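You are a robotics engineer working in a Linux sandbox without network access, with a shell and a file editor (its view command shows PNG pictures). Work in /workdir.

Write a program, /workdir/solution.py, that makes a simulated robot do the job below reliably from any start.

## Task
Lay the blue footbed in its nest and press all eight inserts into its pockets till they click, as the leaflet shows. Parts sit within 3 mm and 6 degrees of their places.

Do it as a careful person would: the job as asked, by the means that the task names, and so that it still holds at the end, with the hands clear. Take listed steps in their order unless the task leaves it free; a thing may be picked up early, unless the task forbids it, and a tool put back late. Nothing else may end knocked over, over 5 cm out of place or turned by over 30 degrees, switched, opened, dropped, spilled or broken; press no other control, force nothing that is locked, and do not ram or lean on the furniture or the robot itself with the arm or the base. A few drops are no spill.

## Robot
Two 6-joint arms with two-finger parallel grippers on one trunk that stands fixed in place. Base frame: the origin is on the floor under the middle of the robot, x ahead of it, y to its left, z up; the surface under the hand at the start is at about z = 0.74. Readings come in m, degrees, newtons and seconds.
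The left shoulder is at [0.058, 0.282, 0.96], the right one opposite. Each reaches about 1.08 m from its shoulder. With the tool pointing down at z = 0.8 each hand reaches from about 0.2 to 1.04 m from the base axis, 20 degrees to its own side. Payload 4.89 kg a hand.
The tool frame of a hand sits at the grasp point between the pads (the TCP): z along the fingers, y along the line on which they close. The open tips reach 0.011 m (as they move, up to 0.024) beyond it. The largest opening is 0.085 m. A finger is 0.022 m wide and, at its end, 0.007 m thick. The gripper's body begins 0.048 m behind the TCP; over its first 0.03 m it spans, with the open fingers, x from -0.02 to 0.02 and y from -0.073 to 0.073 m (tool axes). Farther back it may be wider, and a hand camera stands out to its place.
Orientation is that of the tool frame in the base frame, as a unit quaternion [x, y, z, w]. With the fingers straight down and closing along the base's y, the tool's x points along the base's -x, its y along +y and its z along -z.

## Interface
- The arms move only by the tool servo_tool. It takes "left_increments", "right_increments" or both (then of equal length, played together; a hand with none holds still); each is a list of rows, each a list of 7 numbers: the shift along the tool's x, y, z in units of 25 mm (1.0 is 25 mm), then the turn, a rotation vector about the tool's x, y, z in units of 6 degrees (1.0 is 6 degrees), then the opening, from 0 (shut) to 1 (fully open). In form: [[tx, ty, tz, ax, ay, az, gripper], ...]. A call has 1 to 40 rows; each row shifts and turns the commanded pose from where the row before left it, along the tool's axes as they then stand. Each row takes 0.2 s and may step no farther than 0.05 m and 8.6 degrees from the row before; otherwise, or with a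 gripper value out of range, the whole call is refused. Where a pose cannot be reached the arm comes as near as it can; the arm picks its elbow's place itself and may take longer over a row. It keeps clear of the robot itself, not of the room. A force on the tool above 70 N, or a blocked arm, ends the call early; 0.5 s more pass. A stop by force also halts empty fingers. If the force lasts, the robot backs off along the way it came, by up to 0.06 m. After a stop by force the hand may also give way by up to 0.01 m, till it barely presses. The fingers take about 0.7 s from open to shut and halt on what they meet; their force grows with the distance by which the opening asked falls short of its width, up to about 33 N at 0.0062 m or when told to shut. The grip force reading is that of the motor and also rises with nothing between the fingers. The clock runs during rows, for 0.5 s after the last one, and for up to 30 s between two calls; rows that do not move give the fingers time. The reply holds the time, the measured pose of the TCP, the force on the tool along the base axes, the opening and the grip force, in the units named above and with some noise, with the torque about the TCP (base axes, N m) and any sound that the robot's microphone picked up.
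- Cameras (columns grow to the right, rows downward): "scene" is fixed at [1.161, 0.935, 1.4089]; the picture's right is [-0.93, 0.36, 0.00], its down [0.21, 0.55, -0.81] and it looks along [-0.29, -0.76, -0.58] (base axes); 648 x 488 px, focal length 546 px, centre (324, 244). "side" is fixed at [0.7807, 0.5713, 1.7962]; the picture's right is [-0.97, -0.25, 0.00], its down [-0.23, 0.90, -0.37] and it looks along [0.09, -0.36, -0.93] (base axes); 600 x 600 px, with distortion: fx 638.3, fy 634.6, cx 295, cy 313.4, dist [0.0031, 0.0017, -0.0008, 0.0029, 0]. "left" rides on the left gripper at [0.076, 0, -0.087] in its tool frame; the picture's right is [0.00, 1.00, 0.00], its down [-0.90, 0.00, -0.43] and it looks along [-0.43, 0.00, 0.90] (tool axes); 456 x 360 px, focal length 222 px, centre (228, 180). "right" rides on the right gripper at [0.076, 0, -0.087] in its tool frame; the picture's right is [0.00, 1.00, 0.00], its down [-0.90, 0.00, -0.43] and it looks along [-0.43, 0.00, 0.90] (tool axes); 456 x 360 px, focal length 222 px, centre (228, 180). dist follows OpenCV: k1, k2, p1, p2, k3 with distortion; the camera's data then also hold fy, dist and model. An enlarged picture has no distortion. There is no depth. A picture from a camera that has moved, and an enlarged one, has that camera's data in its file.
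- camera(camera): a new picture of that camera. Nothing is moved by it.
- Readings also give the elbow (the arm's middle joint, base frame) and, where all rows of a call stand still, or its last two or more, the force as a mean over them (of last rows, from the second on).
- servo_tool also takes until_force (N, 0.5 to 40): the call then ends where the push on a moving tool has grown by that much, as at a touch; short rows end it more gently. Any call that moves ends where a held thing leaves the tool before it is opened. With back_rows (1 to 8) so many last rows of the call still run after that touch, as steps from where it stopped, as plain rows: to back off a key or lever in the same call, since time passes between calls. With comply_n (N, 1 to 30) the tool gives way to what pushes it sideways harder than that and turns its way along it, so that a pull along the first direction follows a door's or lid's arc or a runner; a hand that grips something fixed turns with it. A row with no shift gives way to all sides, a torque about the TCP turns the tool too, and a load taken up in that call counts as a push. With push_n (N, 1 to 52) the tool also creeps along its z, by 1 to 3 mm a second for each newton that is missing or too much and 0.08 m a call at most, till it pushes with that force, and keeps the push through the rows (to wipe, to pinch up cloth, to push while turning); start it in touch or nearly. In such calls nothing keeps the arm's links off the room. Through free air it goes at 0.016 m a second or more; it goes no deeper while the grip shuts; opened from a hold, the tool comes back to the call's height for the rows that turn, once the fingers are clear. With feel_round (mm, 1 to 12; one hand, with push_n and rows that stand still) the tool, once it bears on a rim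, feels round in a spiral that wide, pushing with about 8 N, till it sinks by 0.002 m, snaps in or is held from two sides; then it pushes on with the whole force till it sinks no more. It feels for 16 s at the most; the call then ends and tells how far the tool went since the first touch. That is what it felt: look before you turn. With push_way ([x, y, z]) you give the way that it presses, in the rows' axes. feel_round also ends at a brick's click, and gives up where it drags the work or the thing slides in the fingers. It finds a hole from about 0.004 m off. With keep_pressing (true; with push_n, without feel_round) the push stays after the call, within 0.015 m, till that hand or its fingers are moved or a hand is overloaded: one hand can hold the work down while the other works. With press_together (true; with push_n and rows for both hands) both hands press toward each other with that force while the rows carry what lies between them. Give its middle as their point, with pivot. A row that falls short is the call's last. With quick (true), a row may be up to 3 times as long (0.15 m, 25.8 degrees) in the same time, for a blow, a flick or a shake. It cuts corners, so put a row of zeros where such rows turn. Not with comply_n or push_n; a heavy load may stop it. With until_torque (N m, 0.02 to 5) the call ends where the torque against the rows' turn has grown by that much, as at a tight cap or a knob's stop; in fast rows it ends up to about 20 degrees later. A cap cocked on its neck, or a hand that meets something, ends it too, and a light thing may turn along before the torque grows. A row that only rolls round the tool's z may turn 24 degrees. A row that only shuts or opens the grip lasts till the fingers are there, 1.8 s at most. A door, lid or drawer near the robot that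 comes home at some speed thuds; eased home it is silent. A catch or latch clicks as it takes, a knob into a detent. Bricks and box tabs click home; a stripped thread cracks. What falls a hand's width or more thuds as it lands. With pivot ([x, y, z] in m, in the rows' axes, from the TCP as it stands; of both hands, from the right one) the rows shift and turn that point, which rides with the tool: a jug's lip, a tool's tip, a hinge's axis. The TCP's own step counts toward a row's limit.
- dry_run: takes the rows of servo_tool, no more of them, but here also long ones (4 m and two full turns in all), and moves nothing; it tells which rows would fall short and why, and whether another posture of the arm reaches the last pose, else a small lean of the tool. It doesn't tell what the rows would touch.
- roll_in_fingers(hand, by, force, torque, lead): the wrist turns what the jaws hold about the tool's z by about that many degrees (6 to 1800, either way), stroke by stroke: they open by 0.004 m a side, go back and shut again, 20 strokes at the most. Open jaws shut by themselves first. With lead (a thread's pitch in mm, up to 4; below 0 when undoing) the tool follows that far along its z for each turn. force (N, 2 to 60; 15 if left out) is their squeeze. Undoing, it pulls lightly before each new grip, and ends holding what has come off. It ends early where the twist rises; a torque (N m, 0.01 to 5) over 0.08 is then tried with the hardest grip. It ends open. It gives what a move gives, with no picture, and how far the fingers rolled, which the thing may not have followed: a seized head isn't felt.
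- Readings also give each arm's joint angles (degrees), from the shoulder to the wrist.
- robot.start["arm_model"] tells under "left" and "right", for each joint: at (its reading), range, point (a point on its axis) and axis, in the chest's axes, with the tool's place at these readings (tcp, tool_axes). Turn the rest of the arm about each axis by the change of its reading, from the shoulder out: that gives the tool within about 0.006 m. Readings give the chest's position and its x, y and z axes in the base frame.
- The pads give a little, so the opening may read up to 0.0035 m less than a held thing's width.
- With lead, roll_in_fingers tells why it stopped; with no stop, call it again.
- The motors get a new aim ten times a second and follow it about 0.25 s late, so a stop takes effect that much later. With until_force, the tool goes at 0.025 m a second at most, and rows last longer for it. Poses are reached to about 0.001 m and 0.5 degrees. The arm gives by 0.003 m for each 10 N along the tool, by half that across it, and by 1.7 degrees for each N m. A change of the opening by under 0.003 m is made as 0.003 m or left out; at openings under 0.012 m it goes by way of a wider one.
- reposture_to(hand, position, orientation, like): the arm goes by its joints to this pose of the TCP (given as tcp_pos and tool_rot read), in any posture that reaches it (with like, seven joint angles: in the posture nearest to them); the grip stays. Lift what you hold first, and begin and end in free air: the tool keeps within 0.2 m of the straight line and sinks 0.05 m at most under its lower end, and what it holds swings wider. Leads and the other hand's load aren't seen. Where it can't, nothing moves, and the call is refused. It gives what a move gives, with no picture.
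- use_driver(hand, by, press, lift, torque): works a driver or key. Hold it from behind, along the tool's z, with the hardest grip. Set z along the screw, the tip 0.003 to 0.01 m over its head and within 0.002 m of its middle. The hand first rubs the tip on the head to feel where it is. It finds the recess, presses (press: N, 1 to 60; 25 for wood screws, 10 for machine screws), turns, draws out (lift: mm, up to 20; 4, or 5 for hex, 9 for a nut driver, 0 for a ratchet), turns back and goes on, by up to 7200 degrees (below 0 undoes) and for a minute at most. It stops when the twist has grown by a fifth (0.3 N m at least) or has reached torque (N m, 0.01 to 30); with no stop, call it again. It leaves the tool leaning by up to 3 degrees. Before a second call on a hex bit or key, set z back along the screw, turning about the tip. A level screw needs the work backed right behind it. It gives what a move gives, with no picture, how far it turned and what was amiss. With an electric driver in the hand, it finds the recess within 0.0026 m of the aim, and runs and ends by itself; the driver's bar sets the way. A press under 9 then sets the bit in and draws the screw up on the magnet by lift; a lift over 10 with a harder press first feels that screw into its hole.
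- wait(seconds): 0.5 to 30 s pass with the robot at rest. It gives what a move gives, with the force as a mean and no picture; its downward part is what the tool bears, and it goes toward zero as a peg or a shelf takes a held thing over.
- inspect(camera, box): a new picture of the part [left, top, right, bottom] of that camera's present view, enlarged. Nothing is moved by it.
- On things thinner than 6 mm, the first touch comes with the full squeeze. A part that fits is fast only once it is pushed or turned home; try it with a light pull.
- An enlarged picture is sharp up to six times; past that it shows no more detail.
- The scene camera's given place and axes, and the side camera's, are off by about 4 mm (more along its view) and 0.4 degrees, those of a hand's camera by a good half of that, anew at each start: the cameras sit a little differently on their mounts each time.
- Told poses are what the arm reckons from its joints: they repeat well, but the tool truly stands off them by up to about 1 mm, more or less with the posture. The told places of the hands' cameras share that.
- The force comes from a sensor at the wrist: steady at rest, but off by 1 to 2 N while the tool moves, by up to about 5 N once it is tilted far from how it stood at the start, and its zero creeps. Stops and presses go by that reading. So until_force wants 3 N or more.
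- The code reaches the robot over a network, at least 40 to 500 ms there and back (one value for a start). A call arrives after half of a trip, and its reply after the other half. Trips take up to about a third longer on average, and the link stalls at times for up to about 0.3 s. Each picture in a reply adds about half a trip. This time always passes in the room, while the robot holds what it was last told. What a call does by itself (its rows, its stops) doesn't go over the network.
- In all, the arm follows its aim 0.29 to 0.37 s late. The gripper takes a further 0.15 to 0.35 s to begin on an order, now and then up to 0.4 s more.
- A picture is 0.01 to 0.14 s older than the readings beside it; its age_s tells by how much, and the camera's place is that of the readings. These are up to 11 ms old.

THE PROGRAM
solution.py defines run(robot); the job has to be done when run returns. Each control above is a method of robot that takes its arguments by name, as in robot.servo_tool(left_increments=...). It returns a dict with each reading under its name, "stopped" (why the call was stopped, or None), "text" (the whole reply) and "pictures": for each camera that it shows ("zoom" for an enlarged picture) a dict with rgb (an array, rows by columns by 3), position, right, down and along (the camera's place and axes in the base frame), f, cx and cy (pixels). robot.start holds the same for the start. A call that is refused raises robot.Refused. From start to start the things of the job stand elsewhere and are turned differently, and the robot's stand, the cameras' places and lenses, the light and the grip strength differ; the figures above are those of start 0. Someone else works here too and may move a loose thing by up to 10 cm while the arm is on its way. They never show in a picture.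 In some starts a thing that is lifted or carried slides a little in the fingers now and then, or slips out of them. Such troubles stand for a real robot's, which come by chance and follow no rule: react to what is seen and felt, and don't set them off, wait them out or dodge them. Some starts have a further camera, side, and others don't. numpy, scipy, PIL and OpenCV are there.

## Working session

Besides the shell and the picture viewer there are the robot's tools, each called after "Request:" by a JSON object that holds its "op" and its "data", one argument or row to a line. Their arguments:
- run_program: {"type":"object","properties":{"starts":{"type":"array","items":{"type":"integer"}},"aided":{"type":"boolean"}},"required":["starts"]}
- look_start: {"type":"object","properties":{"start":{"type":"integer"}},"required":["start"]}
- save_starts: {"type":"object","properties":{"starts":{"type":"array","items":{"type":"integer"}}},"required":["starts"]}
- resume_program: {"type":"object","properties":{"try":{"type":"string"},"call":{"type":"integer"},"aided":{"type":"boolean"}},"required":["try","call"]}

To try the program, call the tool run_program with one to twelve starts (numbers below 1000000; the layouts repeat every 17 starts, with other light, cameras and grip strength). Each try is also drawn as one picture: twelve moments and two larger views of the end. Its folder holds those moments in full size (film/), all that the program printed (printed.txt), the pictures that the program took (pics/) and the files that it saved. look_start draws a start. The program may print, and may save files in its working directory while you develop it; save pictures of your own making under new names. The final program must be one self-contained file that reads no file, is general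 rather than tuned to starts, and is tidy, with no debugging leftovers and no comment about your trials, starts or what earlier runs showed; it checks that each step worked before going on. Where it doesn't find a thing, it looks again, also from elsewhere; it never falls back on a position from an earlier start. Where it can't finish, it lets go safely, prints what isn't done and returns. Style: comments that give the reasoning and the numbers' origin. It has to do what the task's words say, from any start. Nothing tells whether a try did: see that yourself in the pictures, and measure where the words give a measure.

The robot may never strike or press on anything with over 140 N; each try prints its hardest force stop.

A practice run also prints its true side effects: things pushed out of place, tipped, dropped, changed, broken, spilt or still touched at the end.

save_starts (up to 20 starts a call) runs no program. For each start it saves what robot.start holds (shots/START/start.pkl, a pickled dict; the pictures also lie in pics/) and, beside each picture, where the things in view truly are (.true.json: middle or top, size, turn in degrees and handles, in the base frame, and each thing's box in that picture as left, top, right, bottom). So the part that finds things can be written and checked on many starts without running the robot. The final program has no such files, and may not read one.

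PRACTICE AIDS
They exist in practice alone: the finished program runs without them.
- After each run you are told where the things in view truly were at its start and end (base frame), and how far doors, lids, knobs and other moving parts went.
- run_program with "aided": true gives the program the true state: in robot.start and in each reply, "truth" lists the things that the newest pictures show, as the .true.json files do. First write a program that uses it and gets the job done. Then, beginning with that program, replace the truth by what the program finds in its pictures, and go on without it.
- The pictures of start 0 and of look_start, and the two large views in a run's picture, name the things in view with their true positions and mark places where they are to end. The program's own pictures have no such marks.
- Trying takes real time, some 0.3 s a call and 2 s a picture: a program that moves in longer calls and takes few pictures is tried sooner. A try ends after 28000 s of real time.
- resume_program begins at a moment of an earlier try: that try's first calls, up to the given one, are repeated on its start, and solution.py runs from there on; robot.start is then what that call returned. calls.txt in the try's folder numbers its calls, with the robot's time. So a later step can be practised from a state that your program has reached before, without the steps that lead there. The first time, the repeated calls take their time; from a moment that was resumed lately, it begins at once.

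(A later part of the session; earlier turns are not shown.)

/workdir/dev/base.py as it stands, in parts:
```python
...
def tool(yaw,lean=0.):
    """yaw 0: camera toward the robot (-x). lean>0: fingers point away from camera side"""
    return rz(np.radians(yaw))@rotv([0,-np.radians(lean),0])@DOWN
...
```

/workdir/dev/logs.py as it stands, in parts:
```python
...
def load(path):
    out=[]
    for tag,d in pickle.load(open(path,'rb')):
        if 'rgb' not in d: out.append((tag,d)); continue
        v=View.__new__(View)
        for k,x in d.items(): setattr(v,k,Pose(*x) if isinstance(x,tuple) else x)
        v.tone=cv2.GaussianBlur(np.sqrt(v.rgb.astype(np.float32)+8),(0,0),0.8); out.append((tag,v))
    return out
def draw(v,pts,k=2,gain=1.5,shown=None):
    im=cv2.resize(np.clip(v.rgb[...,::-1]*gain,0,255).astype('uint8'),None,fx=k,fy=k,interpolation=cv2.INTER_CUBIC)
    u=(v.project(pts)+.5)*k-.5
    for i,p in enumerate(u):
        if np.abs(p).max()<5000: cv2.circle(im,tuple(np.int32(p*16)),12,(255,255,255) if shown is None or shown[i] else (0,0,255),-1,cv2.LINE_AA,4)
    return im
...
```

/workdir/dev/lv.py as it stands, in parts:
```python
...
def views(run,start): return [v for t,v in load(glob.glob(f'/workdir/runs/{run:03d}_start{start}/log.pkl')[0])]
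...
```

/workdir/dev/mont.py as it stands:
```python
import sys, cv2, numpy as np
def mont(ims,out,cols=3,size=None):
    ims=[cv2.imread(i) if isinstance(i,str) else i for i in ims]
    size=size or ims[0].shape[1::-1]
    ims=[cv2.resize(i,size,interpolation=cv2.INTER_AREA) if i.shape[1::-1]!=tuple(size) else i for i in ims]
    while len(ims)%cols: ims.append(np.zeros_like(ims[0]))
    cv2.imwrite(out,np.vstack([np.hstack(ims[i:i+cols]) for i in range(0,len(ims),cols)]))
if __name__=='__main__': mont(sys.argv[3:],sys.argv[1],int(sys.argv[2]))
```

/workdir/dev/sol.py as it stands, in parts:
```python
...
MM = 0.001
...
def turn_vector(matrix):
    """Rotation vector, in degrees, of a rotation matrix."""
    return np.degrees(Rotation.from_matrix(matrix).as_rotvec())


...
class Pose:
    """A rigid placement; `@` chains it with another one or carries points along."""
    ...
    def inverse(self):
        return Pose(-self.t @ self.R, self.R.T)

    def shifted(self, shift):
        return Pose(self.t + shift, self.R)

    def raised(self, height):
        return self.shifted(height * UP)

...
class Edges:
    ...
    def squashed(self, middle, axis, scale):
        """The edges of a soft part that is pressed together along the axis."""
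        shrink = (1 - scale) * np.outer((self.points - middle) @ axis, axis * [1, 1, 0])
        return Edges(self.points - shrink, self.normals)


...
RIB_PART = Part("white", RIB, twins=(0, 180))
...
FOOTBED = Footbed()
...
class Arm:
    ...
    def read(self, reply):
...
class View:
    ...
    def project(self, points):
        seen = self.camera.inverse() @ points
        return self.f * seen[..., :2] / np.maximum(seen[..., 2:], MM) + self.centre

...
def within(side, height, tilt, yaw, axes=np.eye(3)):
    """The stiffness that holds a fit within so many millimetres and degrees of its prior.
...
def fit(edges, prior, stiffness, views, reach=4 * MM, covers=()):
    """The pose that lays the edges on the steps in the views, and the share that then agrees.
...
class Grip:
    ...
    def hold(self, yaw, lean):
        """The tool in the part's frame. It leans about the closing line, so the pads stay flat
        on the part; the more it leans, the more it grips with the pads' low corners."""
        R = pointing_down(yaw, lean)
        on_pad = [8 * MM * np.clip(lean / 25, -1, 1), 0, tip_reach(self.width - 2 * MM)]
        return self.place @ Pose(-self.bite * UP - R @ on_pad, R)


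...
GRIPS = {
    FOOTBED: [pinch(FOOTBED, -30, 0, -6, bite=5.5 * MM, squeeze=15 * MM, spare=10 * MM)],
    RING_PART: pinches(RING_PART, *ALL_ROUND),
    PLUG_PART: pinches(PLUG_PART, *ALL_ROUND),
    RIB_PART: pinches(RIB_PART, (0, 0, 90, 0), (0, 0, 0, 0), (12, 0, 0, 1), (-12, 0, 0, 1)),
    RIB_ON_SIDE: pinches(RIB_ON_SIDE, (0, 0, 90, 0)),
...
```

```bash
cd /workdir; grep -n -B42 -A22 "lies beside" runs/020_start102/trace.txt | cut -d- -f2- | cut -c1-170; cat dev/lv.py
```

```text
[165 v53]  exact yellow (811.2 13.4 757.5 y-139.9 t1.1) 0.70
[165 v53]  levelled d(0.05 0.02 -1.15 | -0.9 0.6 -0.2) 0.67
[165 v53]  plan 6 ('cost 3.2 w 45.8 bite 4.5', 'take', '(811.3 13.5 774.0 y-50.1 t0.0)', 'goal', '(924.7 288.7 768.4 y101.0 t0.0)')
[169 v54]   feel 4 False d(0.32 0.58 0.43 | -0.2 0.2 0.1) F[0.5, -0.6, -0.3] op 55.9 gf 0.1
[170 v54]   jaws 40.8 F[0.4, -0.7, 0.0] op 44.9 gf 14.3 d(0.32 0.58 0.93 | -0.2 0.2 0.1)
[171 v54]  took d(-0.02 -0.92 -0.00 | 0.0 0.0 -0.1) 0.91 F[0.4, -0.3, -0.1] op 44.9 gf 14.0
[173 v55]  in hand d(0.28 0.18 0.04 | 0.0 -0.1 -0.3) [0.68 0.68 0.73 0.69 0.71 0.73 0.71 0.71] F[0.5, -0.9, -0.4] op 44.9 gf 13.6
[173 v55]  bed d(1.66 0.79 -0.00 | -0.0 -0.0 -0.1) 0.88
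[175 v55]   feel 3.0 False d(0.09 0.01 1.86 | 0.2 -0.1 -0.1) F[0.7, -1.0, 0.6] op 46.1 gf 17.9
[175 v55]   lowered short 1.86 pre [0.09 0.11 0.96] goal (926.4 289.5 765.9 y100.9 t0.0)
[176 v55]   jaws 50.8 F[0.8, -0.8, 0.1] op 51.2 gf 0.0 d(-0.01 -0.19 0.86 | 0.2 -0.1 -0.1)
[178 v56]  bed d(0.30 -0.17 -0.00 | -0.0 -0.0 0.1) 0.90
[178 v56]  pocket True d(-0.39 -0.01 1.67 | -0.1 -0.6 -0.0)
[179 v56]   astray d(0.48 -0.31 1.50 | -0.0 0.1 0.1)
[181 v56]    text: heard: snap
[181 v56]   feel 18 True d(0.58 -0.01 12.30 | -0.0 0.1 0.1) F[-0.1, -0.9, 0.4] op 0.0 gf 27.8
[182 v56] == press in the green ball cushion t 412.6
[187 v59]  exact green (826.6 -106.7 755.8 y-69.7 t0.9) 0.85
[187 v59]  levelled d(-0.10 0.05 0.57 | -0.4 0.8 0.0) 0.82
[187 v59]  plan 6 ('cost 6.0 w 53.8 bite 4.5', 'take', '(826.1 -106.8 772.8 y20.3 t8.0)', 'goal', '(880.9 276.2 768.4 y101.0 t0.0)')
[191 v60]   feel 4 False d(0.22 0.55 0.23 | 0.1 -0.0 0.1) F[-0.3, -0.4, 0.1] op 64.4 gf 0.1
[192 v60]   jaws 48.8 F[0.3, -0.5, 0.4] op 52.9 gf 13.7 d(0.22 0.55 0.73 | 0.2 0.1 0.1)
[193 v60]  took d(-0.16 -1.14 -0.01 | -0.0 0.0 -0.1) 0.95 F[0.1, -0.5, -0.3] op 52.9 gf 14.0
[195 v61]  in hand d(1.70 -0.08 0.23 | 0.1 -0.8 -0.6) [0.59 0.57 0.61 0.61 0.57 0.55 0.55 0.54] F[0.2, -0.5, -0.4] op 52.9 gf 14.0
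[195 v61]  bed d(-0.34 0.73 0.00 | 0.0 -0.0 -0.1) 0.90
[197 v61]   feel 3.0 True d(0.21 -0.01 4.98 | 0.1 -0.1 0.2) F[0.4, -0.4, 0.0] op 54.1 gf 18.3
[197 v61]   lowered short 4.98 pre [-0.09  0.09 -0.12] goal (880.6 277.0 766.6 y100.9 t0.0)
[199 v62]  in hand d(-0.15 -0.02 -0.03 | 0.0 -0.5 -0.1) [0.59 0.6  0.62 0.62 0.62 0.62] F[0.3, -0.2, -1.1] op 54.1 gf 17.9
[199 v62]  bed d(0.01 0.37 0.00 | 0.0 -0.0 -0.1) 0.91
[201 v62]   feel 3.0 True d(0.16 -0.30 5.12 | -0.1 0.3 0.0) F[0.0, -0.4, -0.4] op 54.1 gf 18.1
[201 v62]   lowered short 5.13 pre [ 0.46 -0.1   0.62] goal (880.0 277.3 766.7 y100.8 t0.0)
[203 v63]  in hand d(0.04 0.02 -0.01 | -0.0 -0.4 -0.0) [0.58 0.58 0.6  0.6  0.6  0.6 ] F[0.0, -0.5, -0.8] op 54.1 gf 17.6
[203 v63]  bed d(0.15 -0.06 0.00 | 0.0 -0.0 -0.0) 0.89
[205 v63]   feel 3.0 True d(0.67 -0.71 4.76 | -0.0 -0.2 0.1) F[0.4, -0.6, 0.1] op 54.1 gf 17.6
[205 v63]   lowered short 4.76 pre [ 0.47 -0.51 -0.14] goal (881.5 277.5 766.8 y100.8 t0.0)
[207 v64]  in hand d(-0.04 -0.02 -0.01 | 0.0 -0.2 -0.1) [0.58 0.58 0.61 0.61 0.61 0.61] F[0.4, -0.2, -0.6] op 54.1 gf 18.0
[207 v64]  bed d(-0.36 0.06 0.00 | 0.0 -0.0 -0.0) 0.88
[209 v64]   feel 3.0 True d(0.46 0.00 5.43 | 0.0 0.3 0.2) F[0.2, -0.6, 0.0] op 54.1 gf 18.1
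[209 v64]   lowered short 5.44 pre [ 0.36  0.5  -0.27] goal (880.5 277.5 766.8 y100.7 t0.0)
[210 v64]   jaws 58.8 F[-0.1, -0.3, -0.3] op 59.2 gf 0.0 d(0.46 0.10 0.15 | 0.0 0.3 -0.3)
[212 v65]  bed d(0.27 -0.05 0.00 | 0.0 -0.0 0.1) 0.87
[212 v65]  pocket False d(0.20 0.29 8.84 | 1.8 0.4 0.6)
165:[212 v65] !! SETBACK it lies beside its pocket
[212 v65] == lay the footbed in its nest t 471.6
[217 v67]  exact blue (912.3 237.6 760.3 y101.0 t0.2) 0.77
[217 v67]  levelled d(-0.01 0.08 0.11 | -0.2 -0.1 -0.1) 0.77
[217 v67]  in nest True d(-0.41 -1.35 -0.02 | 0.0 -0.0 0.3) 0.77
[217 v67] == press in the green ball cushion t 481.1
[222 v70]  exact green (882.4 278.5 769.2 y101.2 t3.9) 0.75
[222 v70]  exact green (882.5 278.6 769.1 y101.2 t5.5) 0.75
[222 v70]  not level
[222 v70]  pocket True d(1.51 1.18 5.72 | 3.4 -4.3 0.1)
[225 v70]   feel 18 True d(-0.41 -0.43 16.80 | 0.1 -0.3 0.1) F[-0.3, -0.3, 3.4] op 0.0 gf 30.1
[226 v70]   feel 32 False d(0.19 -0.63 15.90 | 0.1 -0.7 0.0) F[-9.9, -1.3, 31.2] op 0.0 gf 28.0
[227 v70] !! SETBACK it didn't click
[227 v70] == lay the footbed in its nest t 512.8
[232 v72]  exact blue (911.9 237.4 760.3 y101.1 t0.5) 0.75
[232 v72]  levelled d(-0.02 0.14 0.03 | -0.4 0.2 -0.2) 0.74
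[232 v72]  in nest True d(-0.72 -1.16 0.04 | 0.0 0.0 0.1) 0.74
[232 v72] == press in the green ball cushion t 520.6
[237 v75]  exact green (882.6 277.8 766.3 y101.7 t9.2) 0.74
[237 v75]  exact green (882.7 277.8 766.2 y101.8 t9.5) 0.71
[237 v75]  not level
[237 v75]  plan 6 ('cost 8.7 w 53.8 bite 4.5', 'take', '(880.4 277.3 782.5 y11.7 t1.2)', 'goal', '(880.6 277.2 768.4 y100.9 t0.0)')
[241 v76]   feel 4 False d(0.25 0.80 0.66 | -0.1 0.1 -0.2) F[0.4, -0.3, 0.2] op 63.9 gf 0.1
from logs import *
from mont import mont
import glob
def views(run,start): return [v for t,v in load(glob.glob(f'/workdir/runs/{run:03d}_start{start}/log.pkl')[0])]
def bgr(v,g=1.3): return np.clip(v.rgb[...,::-1]*g,0,255).astype('uint8')
def P(p): return '(%.1f %.1f %.1f y%.1f t%.1f)'%(*(p.t*1e3),p.yaw,p.tilt)
if __name__=='__main__':
    V=views(int(sys.argv[1]),int(sys.argv[2])); idx=[int(a)-1 for a in sys.argv[3:]]
    ims=[]
    for i in idx:
        im=bgr(V[i]).copy(); cv2.putText(im,'v%d'%(i+1),(4,16),0,.5,(0,255,255),1); ims.append(im)
    mont(ims,'/tmp/a.png',min(3,len(ims)),(456,360))
```

```bash
cd /workdir; for s in 103 111; do grep -B14 -A5 "can't be made out" runs/020_start$s/trace.txt | cut -c1-210; echo; done; grep -B8 -A12 "no way" runs/020_start112/trace.txt | cut -c1-170
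```

```text
[122 v37]    text: heard: snap
[122 v37]   feel 18 True d(-0.34 0.39 12.10 | -0.1 -0.1 0.2) F[0.1, -0.3, 1.7] op 0.0 gf 25.5
[123 v37] == press in the second arch rib t 273.2
[130 v41]  exact white (587.6 114.4 756.7 y42.1 t3.9) 0.78
[130 v41]  exact white (587.5 113.8 760.3 y42.4 t11.3) 0.53
[130 v41]  levelled d(-0.15 0.05 0.04 | 3.0 2.5 0.1) 0.74
[130 v41]  plan 12 ('cost 3.1 w 55.8 bite 4.5', 'take', '(587.4 114.5 772.6 y132.2 t0.0)', 'goal', '(810.2 262.5 768.8 y140.0 t0.0)')
[134 v42]   feel 4 False d(-0.15 0.12 -0.61 | -0.1 -0.1 -0.2) F[-0.3, -0.6, 0.3] op 66.4 gf 0.1
[135 v42]   jaws 50.8 F[-0.5, -0.3, 0.2] op 54.5 gf 14.4 d(-0.15 0.12 -0.51 | -0.1 -0.1 -0.2)
[136 v42]  took d(0.84 -0.68 -0.02 | 0.0 0.0 0.1) 0.74 F[0.0, 0.5, -0.4] op 54.5 gf 14.4
[138 v43]  in hand d(4.83 -0.05 0.31 | -0.0 -11.7 0.0) [0.57 0.57 0.59 0.58 0.59 0.58 0.58 0.58 0.28 0.25 0.49 0.49] F[-0.6, -0.4, 0.1] op 54.5 gf 14.6
[138 v43]  bed d(0.41 0.68 -0.00 | -0.0 -0.0 -0.0) 0.89
[140 v43]   feel 3.0 True d(-0.08 -0.14 1.93 | -0.1 0.2 -0.2) F[0.2, 0.1, 1.0] op 56.0 gf 21.2
[140 v43]   lowered short 1.95 pre [-0.28 -0.34 -0.17] goal (810.6 263.2 768.8 y140.0 t0.0)
[142 v44] !! SETBACK its place in the fingers can't be made out
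[142 v44] == lay the footbed in its nest t 314.4
[143 v44]    text: stopped in row 17 (left hand): the held thing left the tool; the commanded pose is now the measured one
[143 v44] !! SETBACK the move was cut short (stopped in row 17 (left hand): the held thing left the tool; the commanded pose is now the measured one)
[143 v44] == lay the footbed in its nest t 318.9
[148 v46]  exact blue (778.6 280.8 759.8 y139.9 t0.7) 0.77

[117 v36]   lowered short 0.18 pre [-0.36  0.15  0.38] goal (861.8 216.2 766.9 y102.9 t0.0)
[118 v36]   jaws 60.8 F[-0.1, 0.4, 0.0] op 61.2 gf 0.0 d(-0.06 -0.95 0.28 | 0.4 -0.1 0.3)
[120 v37]  bed d(-0.28 -0.36 -0.00 | -0.0 0.0 0.1) 0.91
[120 v37]  pocket True d(-0.12 -0.40 0.93 | -0.6 0.1 -179.9)
[123 v37]    text: heard: snap
[123 v37]   feel 18 True d(0.49 0.11 12.10 | 0.0 0.0 0.2) F[-0.7, 0.4, 2.0] op 0.0 gf 22.9
[124 v37] == press in the second arch rib t 267.4
[131 v41]  exact white (664.3 79.1 756.7 y120.3 t16.1) 0.83
[131 v41]  exact white (663.1 78.4 757.4 y120.3 t17.4) 0.57
[131 v41]  not level
[131 v41]  plan 12 ('cost 4.6 w 55.8 bite 4.5', 'take', '(660.9 81.9 772.0 y30.8 t15.1)', 'goal', '(842.8 211.6 769.4 y103.0 t0.0)')
[135 v42]   feel 4 False d(-0.28 -0.08 0.76 | -0.2 0.0 -0.0) F[-0.7, 0.5, -0.8] op 66.1 gf 0.1
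[136 v42]   jaws 50.8 F[-0.6, 0.9, -0.7] op 54.7 gf 12.0 d(-0.28 -0.18 0.86 | -0.2 0.0 -0.0)
[137 v42]  took d(0.78 0.20 -0.01 | -0.0 0.0 -0.5) 0.72 F[-0.9, -0.1, -0.9] op 54.7 gf 12.0
[139 v43] !! SETBACK its place in the fingers can't be made out
[139 v43] == lay the footbed in its nest t 298.0
[140 v43]   astray d(-0.26 -0.14 1.95 | -0.1 0.4 -0.1)
[142 v43]   feel 3.0 True d(0.54 -0.14 0.77 | 0.0 -0.1 -0.1) F[-0.3, 0.3, 0.1] op 54.7 gf 12.5
[142 v43]   lowered short 0.78 pre [ 0.64  0.06 -0.53] goal (665.1 79.3 755.7 y119.8 t16.1)
[143 v43]   jaws 60.8 F[-0.6, 0.0, -0.2] op 61.2 gf 0.1 d(0.64 -0.24 -0.08 | 0.0 -0.1 -0.1)

[124 v37] == press in the second arch rib t 285.0
[125 v37]   astray d(0.31 -0.83 -2.09 | -0.5 -0.5 0.0)
[132 v41]  exact white (793.8 192.4 756.7 y47.4 t10.4) 0.58
[132 v41]  exact white (791.0 191.3 755.6 y47.2 t1.6) 0.62
[132 v41]  not level
[132 v41]  top [-0. -1. -0.] [ 0.73 -0.68 -0.03]
[132 v41]  plan 180 None
[132 v41]  plan 60 None
[132 v41] !! SETBACK there is no way to take it
[132 v41] == lay the footbed in its nest t 299.6
[137 v43]  exact blue (888.9 208.8 760.8 y-133.2 t0.3) 0.83
[137 v43]  levelled d(0.01 -0.00 0.22 | 0.2 0.2 0.0) 0.83
[137 v43]  in nest True d(-0.22 0.62 -0.09 | 0.0 -0.0 0.6) 0.86
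[137 v43] == press in the second arch rib t 320.2
[144 v47]  exact white (922.6 160.3 749.2 y48.1 t15.3) 0.36
[144 v47]  exact white (907.2 164.1 793.0 y54.6 t64.8) 0.42
[157 v53]   astray d(0.38 -0.44 -1.19 | -0.1 0.0 0.2)
[161 v56]  exact white (635.5 96.7 756.8 y134.9 t2.1) 0.82
[161 v56]  exact white (634.3 95.7 757.5 y134.8 t7.7) 0.55
[161 v56]  levelled d(-0.00 -0.02 0.23 | -1.7 1.3 -0.1) 0.81
[161 v56]  plan 12 ('cost 3.1 w 55.8 bite 4.5', 'take', '(635.5 96.6 772.9 y44.8 t0.0)', 'goal', '(908.3 240.1 769.1 y-133.2 t0.0)')
```

```bash
cd /workdir/dev; python3 lv.py 20 102 61 62 65; cp /tmp/a.png /tmp/a1.png; python3 lv.py 20 103 42 43 44; cp /tmp/a.png /tmp/a2.png;  python3 lv.py 20 111 41 42 43; cp /tmp/a.png /tmp/a3.png; python3 lv.py 20 112 38 40 41; cp /tmp/a.png /tmp/a4.png; python3 -c "
import cv2,numpy as np
cv2.imwrite('/tmp/a.png',np.vstack([cv2.imread(f'/tmp/a{i}.png') for i in (1,2,3,4)]))"; cat logs.py
```

```text
import sys; sys.path.insert(0,'/workdir/dev')
from sol import *
import pickle
def load(path):
    out=[]
    for tag,d in pickle.load(open(path,'rb')):
        if 'rgb' not in d: out.append((tag,d)); continue
        v=View.__new__(View)
        for k,x in d.items(): setattr(v,k,Pose(*x) if isinstance(x,tuple) else x)
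        v.tone=cv2.GaussianBlur(np.sqrt(v.rgb.astype(np.float32)+8),(0,0),0.8); out.append((tag,v))
    return out
def draw(v,pts,k=2,gain=1.5,shown=None):
    im=cv2.resize(np.clip(v.rgb[...,::-1]*gain,0,255).astype('uint8'),None,fx=k,fy=k,interpolation=cv2.INTER_CUBIC)
    u=(v.project(pts)+.5)*k-.5
    for i,p in enumerate(u):
        if np.abs(p).max()<5000: cv2.circle(im,tuple(np.int32(p*16)),12,(255,255,255) if shown is None or shown[i] else (0,0,255),-1,cv2.LINE_AA,4)
    return im
def load8(s):
    L=pickle.load(open(f'/workdir/runs/008_start{s}/log.pkl','rb')); out=[]
    for l in L:
        if 'p' not in l: continue
        tool=Pose(l['p'],l['R']); c=tool.inverse()@told_camera(l); v=View(l,tool,l['opening'],c.t@c.R,Pose()); v.truth=l.get('truth'); out.append((l['tag'],v))
    return out,L[-1]['things']
KIND={'heel ring':0,'heel plug':1,'arch rib':2,'yellow ball cushion':4,'green ball cushion':5,'pink toe cushion':6,'purple toe cushion':7}
np.set_printoptions(suppress=True,precision=2,linewidth=160)
```

View /tmp/a.png

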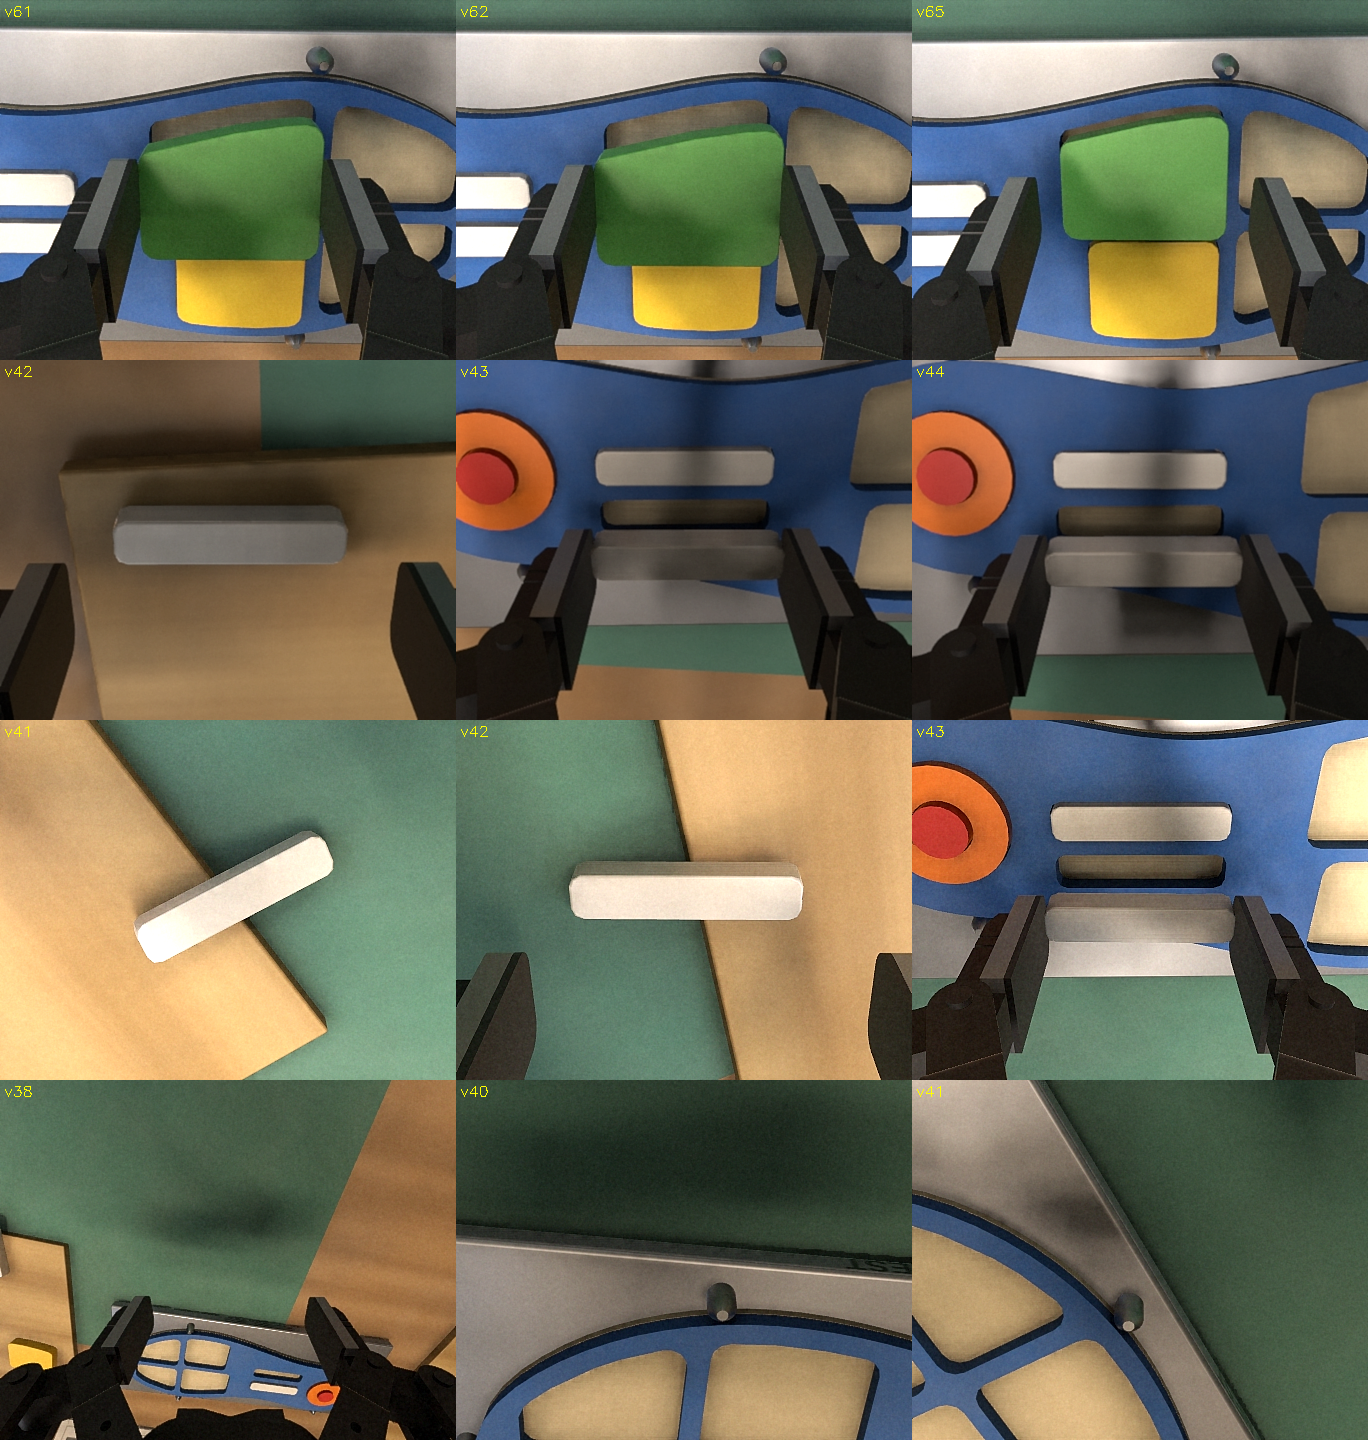

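```bash
cd /workdir/dev; cat > ml2.py <<'E'
from lv import *
import sol,re
def entries(run):
    for d in sorted(glob.glob(f'/workdir/runs/{run:03d}_start*')):
        s=int(d.split('start')[1]); V=views(run,s); T=open(d+'/trace.txt').read().split('\n')
        for e in pickle.load(open(d+'/ml.pkl','rb')):
            e['s']=s; e['view']=V[e['v']-1]; e['P']=getattr(sol,e['part']); e['place']=Pose(*e['grip'][0]); e['w']=e['grip'][1]
            e['b']=Pose(*e['before']); e['a']=Pose(*e['after'])
            L=[l for l in T if ' v%d]'%e['v'] in l]; m=[l for l in L if 'lowered' in l]
            e['short']=float(m[0].split()[4]) if m else None
            e['first']=any('took' in l for l in T if ' v%d]'%(e['v']-1) in l)
            yield e
def shapes(e):
    to_part=e['b'].inverse(); v=e['view']
    scales=np.unique(np.minimum((v.opening+MM*np.arange(-1.5,3))/e['w'],1))
    return [e['P'].all_edges.squashed(to_part.t,to_part.R[:,1],s) for s in scales]
if __name__=='__main__':
  for e in entries(int(sys.argv[1])):
    if not e['first'] or e['P'] is FOOTBED: continue
    v=e['view']; ex=v.tool@e['b']; axes=ex.R@e['place'].R; yaw=2 if e['P'].twins else .01
    out=[]
    for sl in (-1.5,0,1.5,3,4.5):
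        pr=ex.raised(-sl*MM)
        p,sh=max((fit(s,pr,within((2,.4),.3,(.5,1.5),yaw,axes),[v],r*MM) for s in shapes(e) for r in (1.2,3)),key=lambda r:r[1])
        out.append((sh,((p.t-pr.t)@axes)[0]*1e3))
    sh=[o[0] for o in out]
    if np.argmax(sh)!=1 and max(sh)>sh[1]+.03 or abs(out[1][1])>1: print(e['s'],e['v'],e['part'][:6],'short',e['short'],' '.join('%.2f(%+.1f)'%o for o in out))
E
time python3 ml2.py 20
```

```text
102 30 PLUG_P short 0.25 0.69(-1.3) 0.58(-0.1) 0.51(+1.5) 0.44(+2.8) 0.38(+4.0)
102 55 YELLOW short 1.86 0.66(+1.0) 0.73(+0.3) 0.87(-0.6) 0.80(-1.4) 0.62(-2.1)
102 61 GREEN_ short 4.98 0.61(+2.5) 0.61(+1.7) 0.67(+0.9) 0.75(+0.0) 0.61(-0.5)
103 30 PLUG_P short 4.5 0.78(+0.7) 0.79(-0.3) 0.82(-1.3) 0.75(-2.3) 0.58(-3.3)
103 43 RIB_PA short 1.95 0.57(+0.9) 0.59(+0.1) 0.74(-0.8) 0.78(-1.8) 0.76(-2.7)
103 52 RIB_PA short 0.27 0.65(+0.8) 0.70(-0.1) 0.77(-1.1) 0.78(-2.1) 0.78(-3.0)
103 64 GREEN_ short 0.06 0.71(+0.4) 0.78(-0.4) 0.81(-1.2) 0.73(-2.0) 0.58(-2.6)
103 70 PINK_P short -0.16 0.84(+0.8) 0.80(-0.3) 0.67(-1.5) 0.62(-2.7) 0.55(-3.8)
103 76 PURPLE short 0.65 0.74(-1.2) 0.84(-0.1) 0.88(+0.8) 0.83(+1.8) 0.64(+2.6)
104 30 PLUG_P short 3.54 0.85(-0.6) 0.86(+1.1) 0.88(+2.8) 0.87(+4.5) 0.36(-1.5)
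104 58 GREEN_ short 3.2 0.61(-2.7) 0.69(+0.1) 0.79(+2.9) 0.74(+5.1) 0.49(+5.9)
105 48 RIB_PA short 0.0 0.65(+0.9) 0.70(+0.1) 0.77(-0.9) 0.84(-1.8) 0.86(-2.7)
105 54 YELLOW short 2.34 0.76(-0.6) 0.76(+0.1) 0.89(+0.8) 0.64(+1.3) 0.57(+1.9)
105 60 GREEN_ short -0.34 0.71(-1.1) 0.82(-0.1) 0.90(+0.7) 0.79(+1.4) 0.65(+2.0)
105 72 PURPLE short -0.5 0.68(-1.2) 0.81(-0.3) 0.91(+0.7) 0.85(+1.6) 0.66(+2.3)
106 30 PLUG_P short 0.12 0.68(-1.1) 0.78(+0.1) 0.84(+1.3) 0.84(+2.5) 0.85(+3.6)
106 36 RIB_PA short 0.19 0.76(+0.2) 0.84(-0.8) 0.93(-1.8) 0.93(-2.8) 0.84(-3.8)
107 30 PLUG_P short 4.88 0.86(-1.0) 0.89(+0.0) 0.93(+1.1) 0.90(+2.1) 0.74(+3.1)
107 65 PINK_P short 1.65 0.67(-1.9) 0.70(-2.7) 0.36(+1.8) 0.33(+0.9) 0.35(+0.1)
107 71 PURPLE short -0.17 0.74(+1.4) 0.86(+1.9) 0.79(+2.5) 0.50(+3.0) 0.54(+2.9)
108 36 RIB_PA short 0.07 0.71(+0.8) 0.69(-0.2) 0.72(-1.1) 0.73(-2.1) 0.67(-3.0)
108 43 RIB_PA short 0.12 0.81(+2.3) 0.82(+1.3) 0.76(+0.3) 0.70(-0.6) 0.72(-1.6)
108 49 YELLOW short -0.15 0.71(-1.1) 0.76(+0.2) 0.82(+1.6) 0.80(+2.7) 0.66(+3.9)
109 62 RIB_PA short 2.35 0.70(-0.6) 0.80(+0.3) 0.86(+1.1) 0.75(+1.7) 0.66(+2.3)
109 78 YELLOW short 1.84 0.67(-0.9) 0.77(+0.2) 0.92(+1.0) 0.85(+1.8) 0.63(+2.5)
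109 95 GREEN_ short 1.69 0.69(-1.0) 0.86(-0.0) 0.93(+0.9) 0.79(+1.7) 0.65(+2.3)
110 71 YELLOW short 0.18 0.83(-0.6) 0.76(+0.2) 0.90(+0.8) 0.69(+1.6) 0.64(+2.3)
110 84 GREEN_ short 3.99 0.60(-1.0) 0.72(-0.0) 0.84(+0.8) 0.88(+1.6) 0.67(+2.2)
110 91 PINK_P short 0.41 0.75(+1.3) 0.86(+0.1) 0.90(-1.1) 0.79(-2.2) 0.61(-3.0)
111 36 RIB_PA short 0.18 0.64(+0.2) 0.62(-0.7) 0.58(-1.1) 0.65(-2.2) 0.73(-3.0)
111 50 RIB_PA short 0.71 0.70(-1.2) 0.72(-0.3) 0.84(+0.6) 0.70(+1.1) 0.67(+1.5)
111 63 YELLOW short 0.14 0.70(-0.7) 0.80(+0.2) 0.93(+1.1) 0.85(+1.8) 0.61(+2.3)
111 80 GREEN_ short 1.36 0.68(-0.6) 0.80(+0.3) 0.94(+1.1) 0.78(+1.8) 0.66(+2.5)
111 86 PINK_P short 0.71 0.80(-1.0) 0.90(-0.1) 0.94(+0.7) 0.83(+1.4) 0.76(+1.9)
111 92 PURPLE short 1.2 0.63(-0.8) 0.72(-0.1) 0.85(+0.8) 0.74(+1.6) 0.64(+2.6)
112 36 RIB_PA short -0.2 0.70(-0.4) 0.78(+0.6) 0.87(+1.6) 0.88(+2.5) 0.80(+3.5)
112 58 RIB_PA short 0.28 0.74(-0.4) 0.84(+0.5) 0.91(+1.5) 0.91(+2.5) 0.88(+3.5)
112 70 GREEN_ short -0.45 0.75(-1.0) 0.91(-0.0) 0.96(+0.9) 0.75(+1.6) 0.71(+2.3)
118 41 RIB_PA short -0.4 0.82(-0.7) 0.92(+0.3) 0.95(+1.3) 0.91(+2.3) 0.79(+3.3)
118 48 RIB_PA short 0.11 0.80(-1.0) 0.84(-0.0) 0.92(+0.9) 0.94(+1.9) 0.83(+2.9)
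118 54 YELLOW short 0.34 0.71(-0.9) 0.82(-0.3) 0.90(+0.6) 0.67(+1.3) 0.58(+2.0)
118 60 GREEN_ short 0.31 0.68(-1.0) 0.82(-0.2) 0.89(+0.7) 0.70(+1.4) 0.62(+2.1)
118 66 PINK_P short 0.51 0.33(-0.8) 0.37(-2.9) 0.50(-2.9) 0.42(-1.7) 0.38(-0.3)
118 72 PURPLE short 0.69 0.93(-1.0) 0.89(-0.5) 0.75(-0.1) 0.69(-0.5) 0.68(-0.4)
real	0m59.893s
user	0m58.834s
sys	0m0.598s
```

```bash
cd /workdir/dev; cat > /tmp/t.py <<'E'
from ml2 import *
ims=[]
for s,vi in ((111,43),(103,43),(103,44)):
    V=views(20,s); v=V[vi-1]
    e=[e for e in entries(20) if e['s']==s and e['part']=='RIB_PART'][0]
    g=GRIPS[RIB_PART][0]; 
    held=g.hold(0,0).inverse()
    e['b']=held; e['view']=v
    ex=v.tool@held; axes=ex.R@g.place.R; res=[]
    for sl in (0,2,4,6):
      for dx in (-6,-3,0,3,6):
        pr=ex.raised(-sl*MM).shifted(dx*MM*v.tool.R[:,0])
        p,sh=max((fit(x,pr,within((2,.4),.3,(.5,6),2,axes),[v],r*MM) for x in shapes(e)[-1:] for r in (1.2,)),key=lambda r:r[1])
        res.append((round(sh,2),sl,dx,np.round((p.t-ex.t)@v.tool.R*1e3,1),np.round(turn_vector(p.R@ex.R.T)@v.tool.R,1),p))
    res.sort(key=lambda r:-r[0])
    print(s,vi,v.opening)
    for r in res[:5]: print(r[:5])
    for p in (ex,res[0][5]):
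        im=draw(v,p@RIB_PART.all_edges.points,3); c=np.int32(v.project(ex.t)*3); ims.append(im[c[1]-150:c[1]+130,c[0]-380:c[0]+380])
cv2.imwrite('/tmp/a.png',np.vstack([np.hstack(ims[i:i+2]) for i in range(0,len(ims),2)]))
E
PYTHONPATH=. python3 /tmp/t.py; grep -A22 "== press in the green" ../runs/020_start104/trace.txt | cut -c1-170 | head -24
```

```text
[182 v53] == press in the green ball cushion t 383.2
[187 v56]  exact green (819.0 -144.6 756.1 y-83.9 t11.3) 0.72
[187 v56]  not level
[187 v56]  plan 6 ('cost 8.5 w 53.8 bite 4.5', 'take', '(817.2 -147.6 773.6 y-178.1 t26.5)', 'goal', '(844.2 209.7 769.2 y166.0 t0.0)')
[191 v57]   feel 4 False d(-0.69 0.53 0.15 | -0.2 -0.2 0.0) F[-0.7, 1.0, 0.5] op 64.5 gf 0.1
[192 v57]   jaws 48.8 F[-2.5, 1.0, 2.8] op 52.7 gf 11.5 d(-0.69 -0.27 0.75 | -0.2 -0.1 0.1)
[193 v57]  took d(-0.28 0.29 -0.08 | -0.0 -0.0 0.8) 0.75 F[-0.7, 1.0, -0.6] op 52.7 gf 11.3
[195 v58]  in hand d(-0.06 0.05 0.14 | -0.1 -0.4 -0.7) [0.62 0.61 0.69 0.69 0.67 0.67 0.64 0.65] F[2.1, -0.6, 0.8] op 52.7 gf 11.2
[195 v58]  bed d(-0.37 -0.30 0.00 | -0.0 0.0 -0.0) 0.80
[197 v58]   feel 3.0 True d(-0.41 -0.40 3.22 | 0.3 0.1 -0.1) F[2.6, -0.4, 0.7] op 54.0 gf 14.7
[197 v58]   lowered short 3.20 pre [-0.31 -0.1   0.52] goal (843.8 209.4 767.4 y166.0 t0.0)
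[199 v59]  in hand d(-0.46 0.05 0.32 | 0.1 -2.1 -0.0) [0.66 0.66 0.75 0.75 0.75 0.75] F[2.5, -0.3, 0.6] op 54.0 gf 14.7
[199 v59]  bed d(0.14 -0.27 0.00 | -0.0 0.0 -0.0) 0.84
[201 v59]   feel 3.0 True d(0.01 -0.13 3.12 | -0.0 -0.0 -0.1) F[1.6, 0.3, 1.8] op 54.0 gf 14.6
[201 v59]   lowered short 3.12 pre [ 0.11 -0.33  0.52] goal (844.1 209.7 767.3 y166.0 t0.0)
[203 v60]  in hand d(-0.22 0.02 0.20 | 0.3 -0.4 0.3) [0.62 0.62 0.74 0.74 0.75 0.75] F[1.7, 0.0, 0.6] op 54.0 gf 14.5
[203 v60]  bed d(-0.23 -0.22 0.00 | -0.0 0.0 0.1) 0.76
[205 v60]   feel 3.0 True d(-0.12 -0.93 3.35 | -0.4 -0.4 0.0) F[2.0, 0.1, 1.8] op 54.0 gf 15.5
[205 v60]   lowered short 3.38 pre [-0.32  0.37  0.05] goal (843.6 208.3 767.3 y166.1 t0.0)
[207 v61]  in hand d(-0.06 -0.01 0.10 | 0.1 -0.1 -0.0) [0.62 0.63 0.74 0.74 0.76 0.76] F[2.1, -0.2, 0.7] op 54.0 gf 15.0
[207 v61]  bed d(0.18 0.20 0.00 | -0.0 0.0 -0.0) 0.83
[209 v61]   feel 3.0 True d(0.26 0.11 2.68 | 0.1 -0.2 -0.0) F[2.4, 0.2, 2.1] op 54.0 gf 15.1
[209 v61]   lowered short 2.68 pre [ 0.16 -0.09 -0.12] goal (843.9 209.1 767.3 y166.1 t0.0)Traceback (most recent call last):
  File "/tmp/t.py", line 1, in <module>
    from ml2 import *
  File "/workdir/dev/ml2.py", line 1, in <module>
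    from lv import *
  File "/workdir/dev/lv.py", line 1, in <module>
    from logs import *
  File "/workdir/dev/logs.py", line 2, in <module>
    from sol import *
  File "/workdir/dev/sol.py", line 6, in <module>
    import cv2
ModuleNotFoundError: No module named 'cv2'
```

View /tmp/a.png

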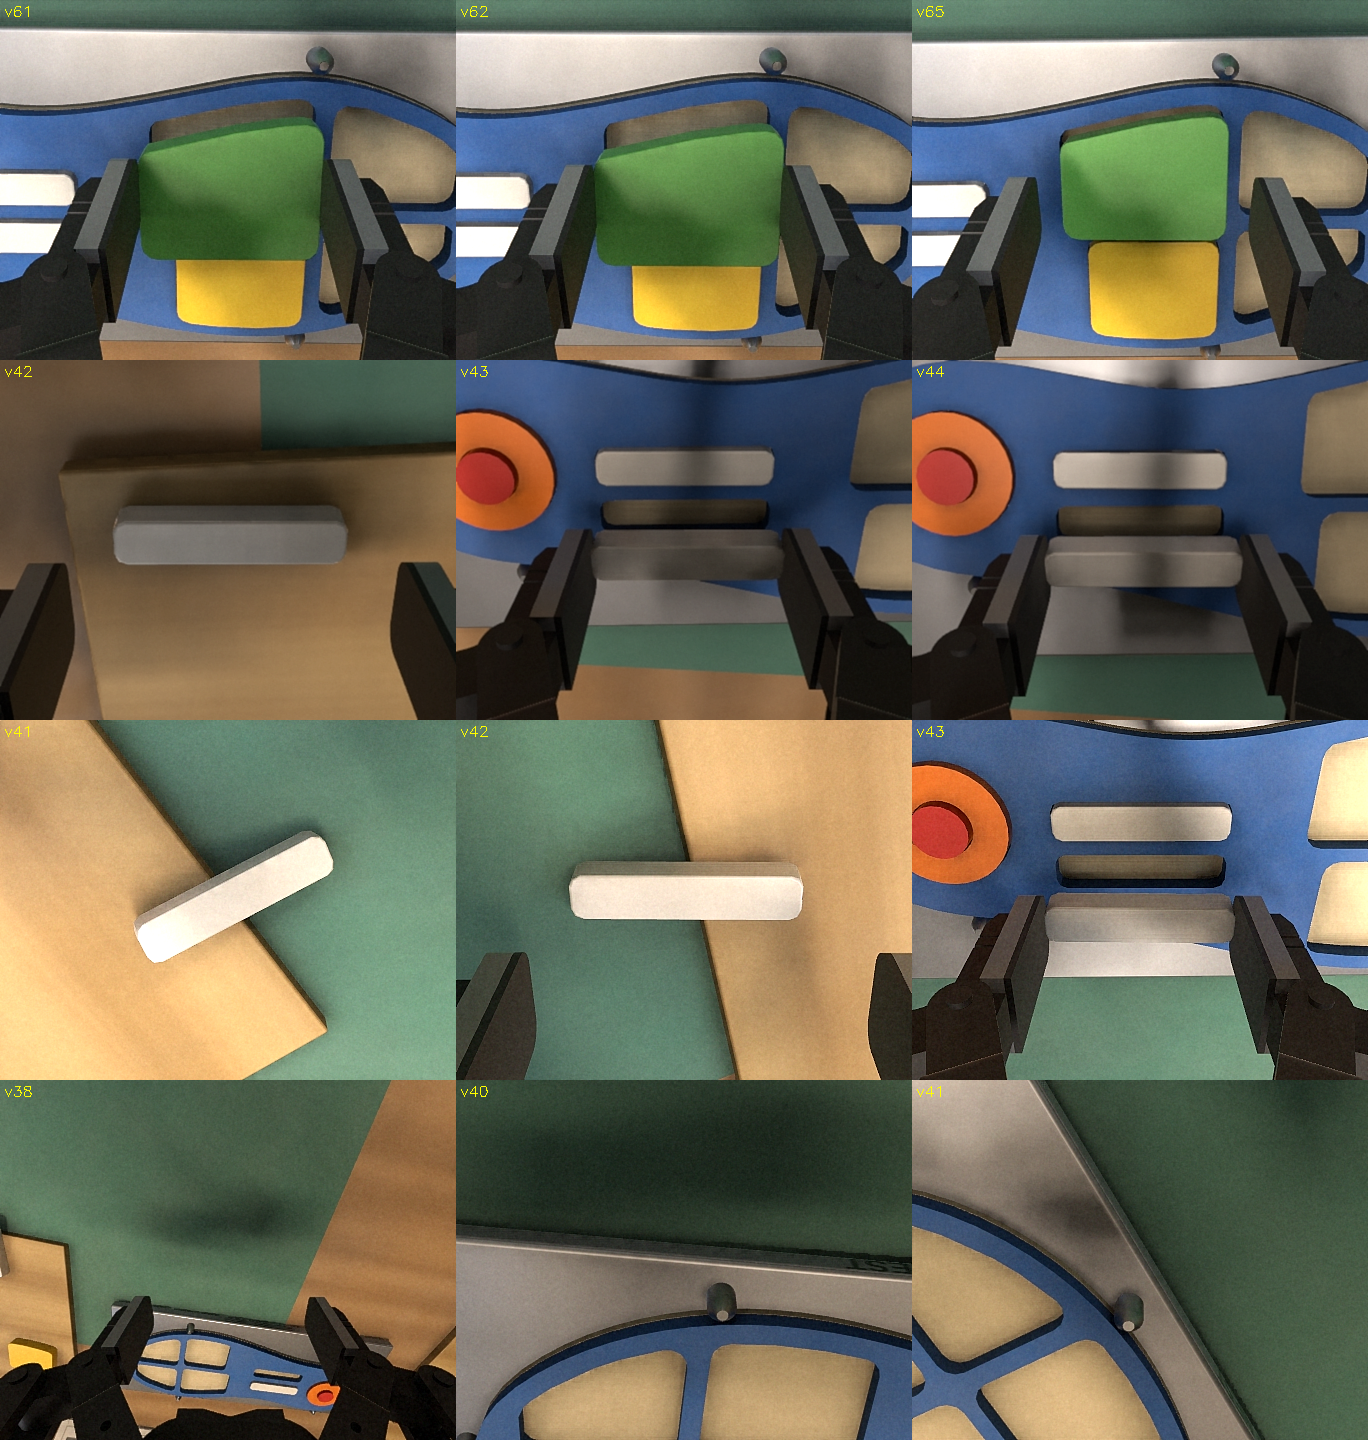

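```bash
cd /workdir/dev; cp /tmp/t.py t1.py; python3 t1.py
```

```text
111 43 0.0547
(np.float64(0.86), 4, -3, array([-1.,  0.,  4.]), array([-0. , -0.1,  0.6]))
(np.float64(0.86), 4, 0, array([-1.,  0.,  4.]), array([-0. , -0.3,  0.6]))
(np.float64(0.84), 6, -3, array([-2.2,  0.1,  6. ]), array([-0. , -0.4,  0.8]))
(np.float64(0.76), 2, 0, array([0.2, 0. , 2. ]), array([-0. , -0.8,  0.8]))
(np.float64(0.68), 0, 0, array([ 1.4, -0. ,  0. ]), array([-0. , -1.7,  0.8]))
103 43 0.0545
(np.float64(0.8), 2, -3, array([-2.1,  0. ,  2. ]), array([-0. ,  4.8, -0.1]))
(np.float64(0.8), 2, 0, array([-2.,  0.,  2.]), array([-0. ,  4.6, -0.1]))
(np.float64(0.78), 4, -6, array([-3.4, -0. ,  4. ]), array([ 0. ,  5.1, -0.1]))
(np.float64(0.78), 4, -3, array([-3.4, -0. ,  4. ]), array([-0. ,  4.9, -0.1]))
(np.float64(0.75), 0, -3, array([-0.8,  0. ,  0.1]), array([ 0. ,  4.4, -0.2]))
103 44 0.056
(np.float64(0.84), 2, -3, array([-2.4, -0. ,  2. ]), array([-0. ,  4.1, -0. ]))
(np.float64(0.83), 2, 0, array([-2.3, -0. ,  1.9]), array([-0. ,  4.1, -0. ]))
(np.float64(0.8), 0, -3, array([-1.1, -0. ,  0.1]), array([ 0. ,  4. , -0.1]))
(np.float64(0.8), 0, 0, array([-1.,  0.,  0.]), array([ 0. ,  4. , -0.1]))
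(np.float64(0.77), 4, -3, array([-3.7, -0. ,  3.9]), array([-0. ,  4.4, -0. ]))
```

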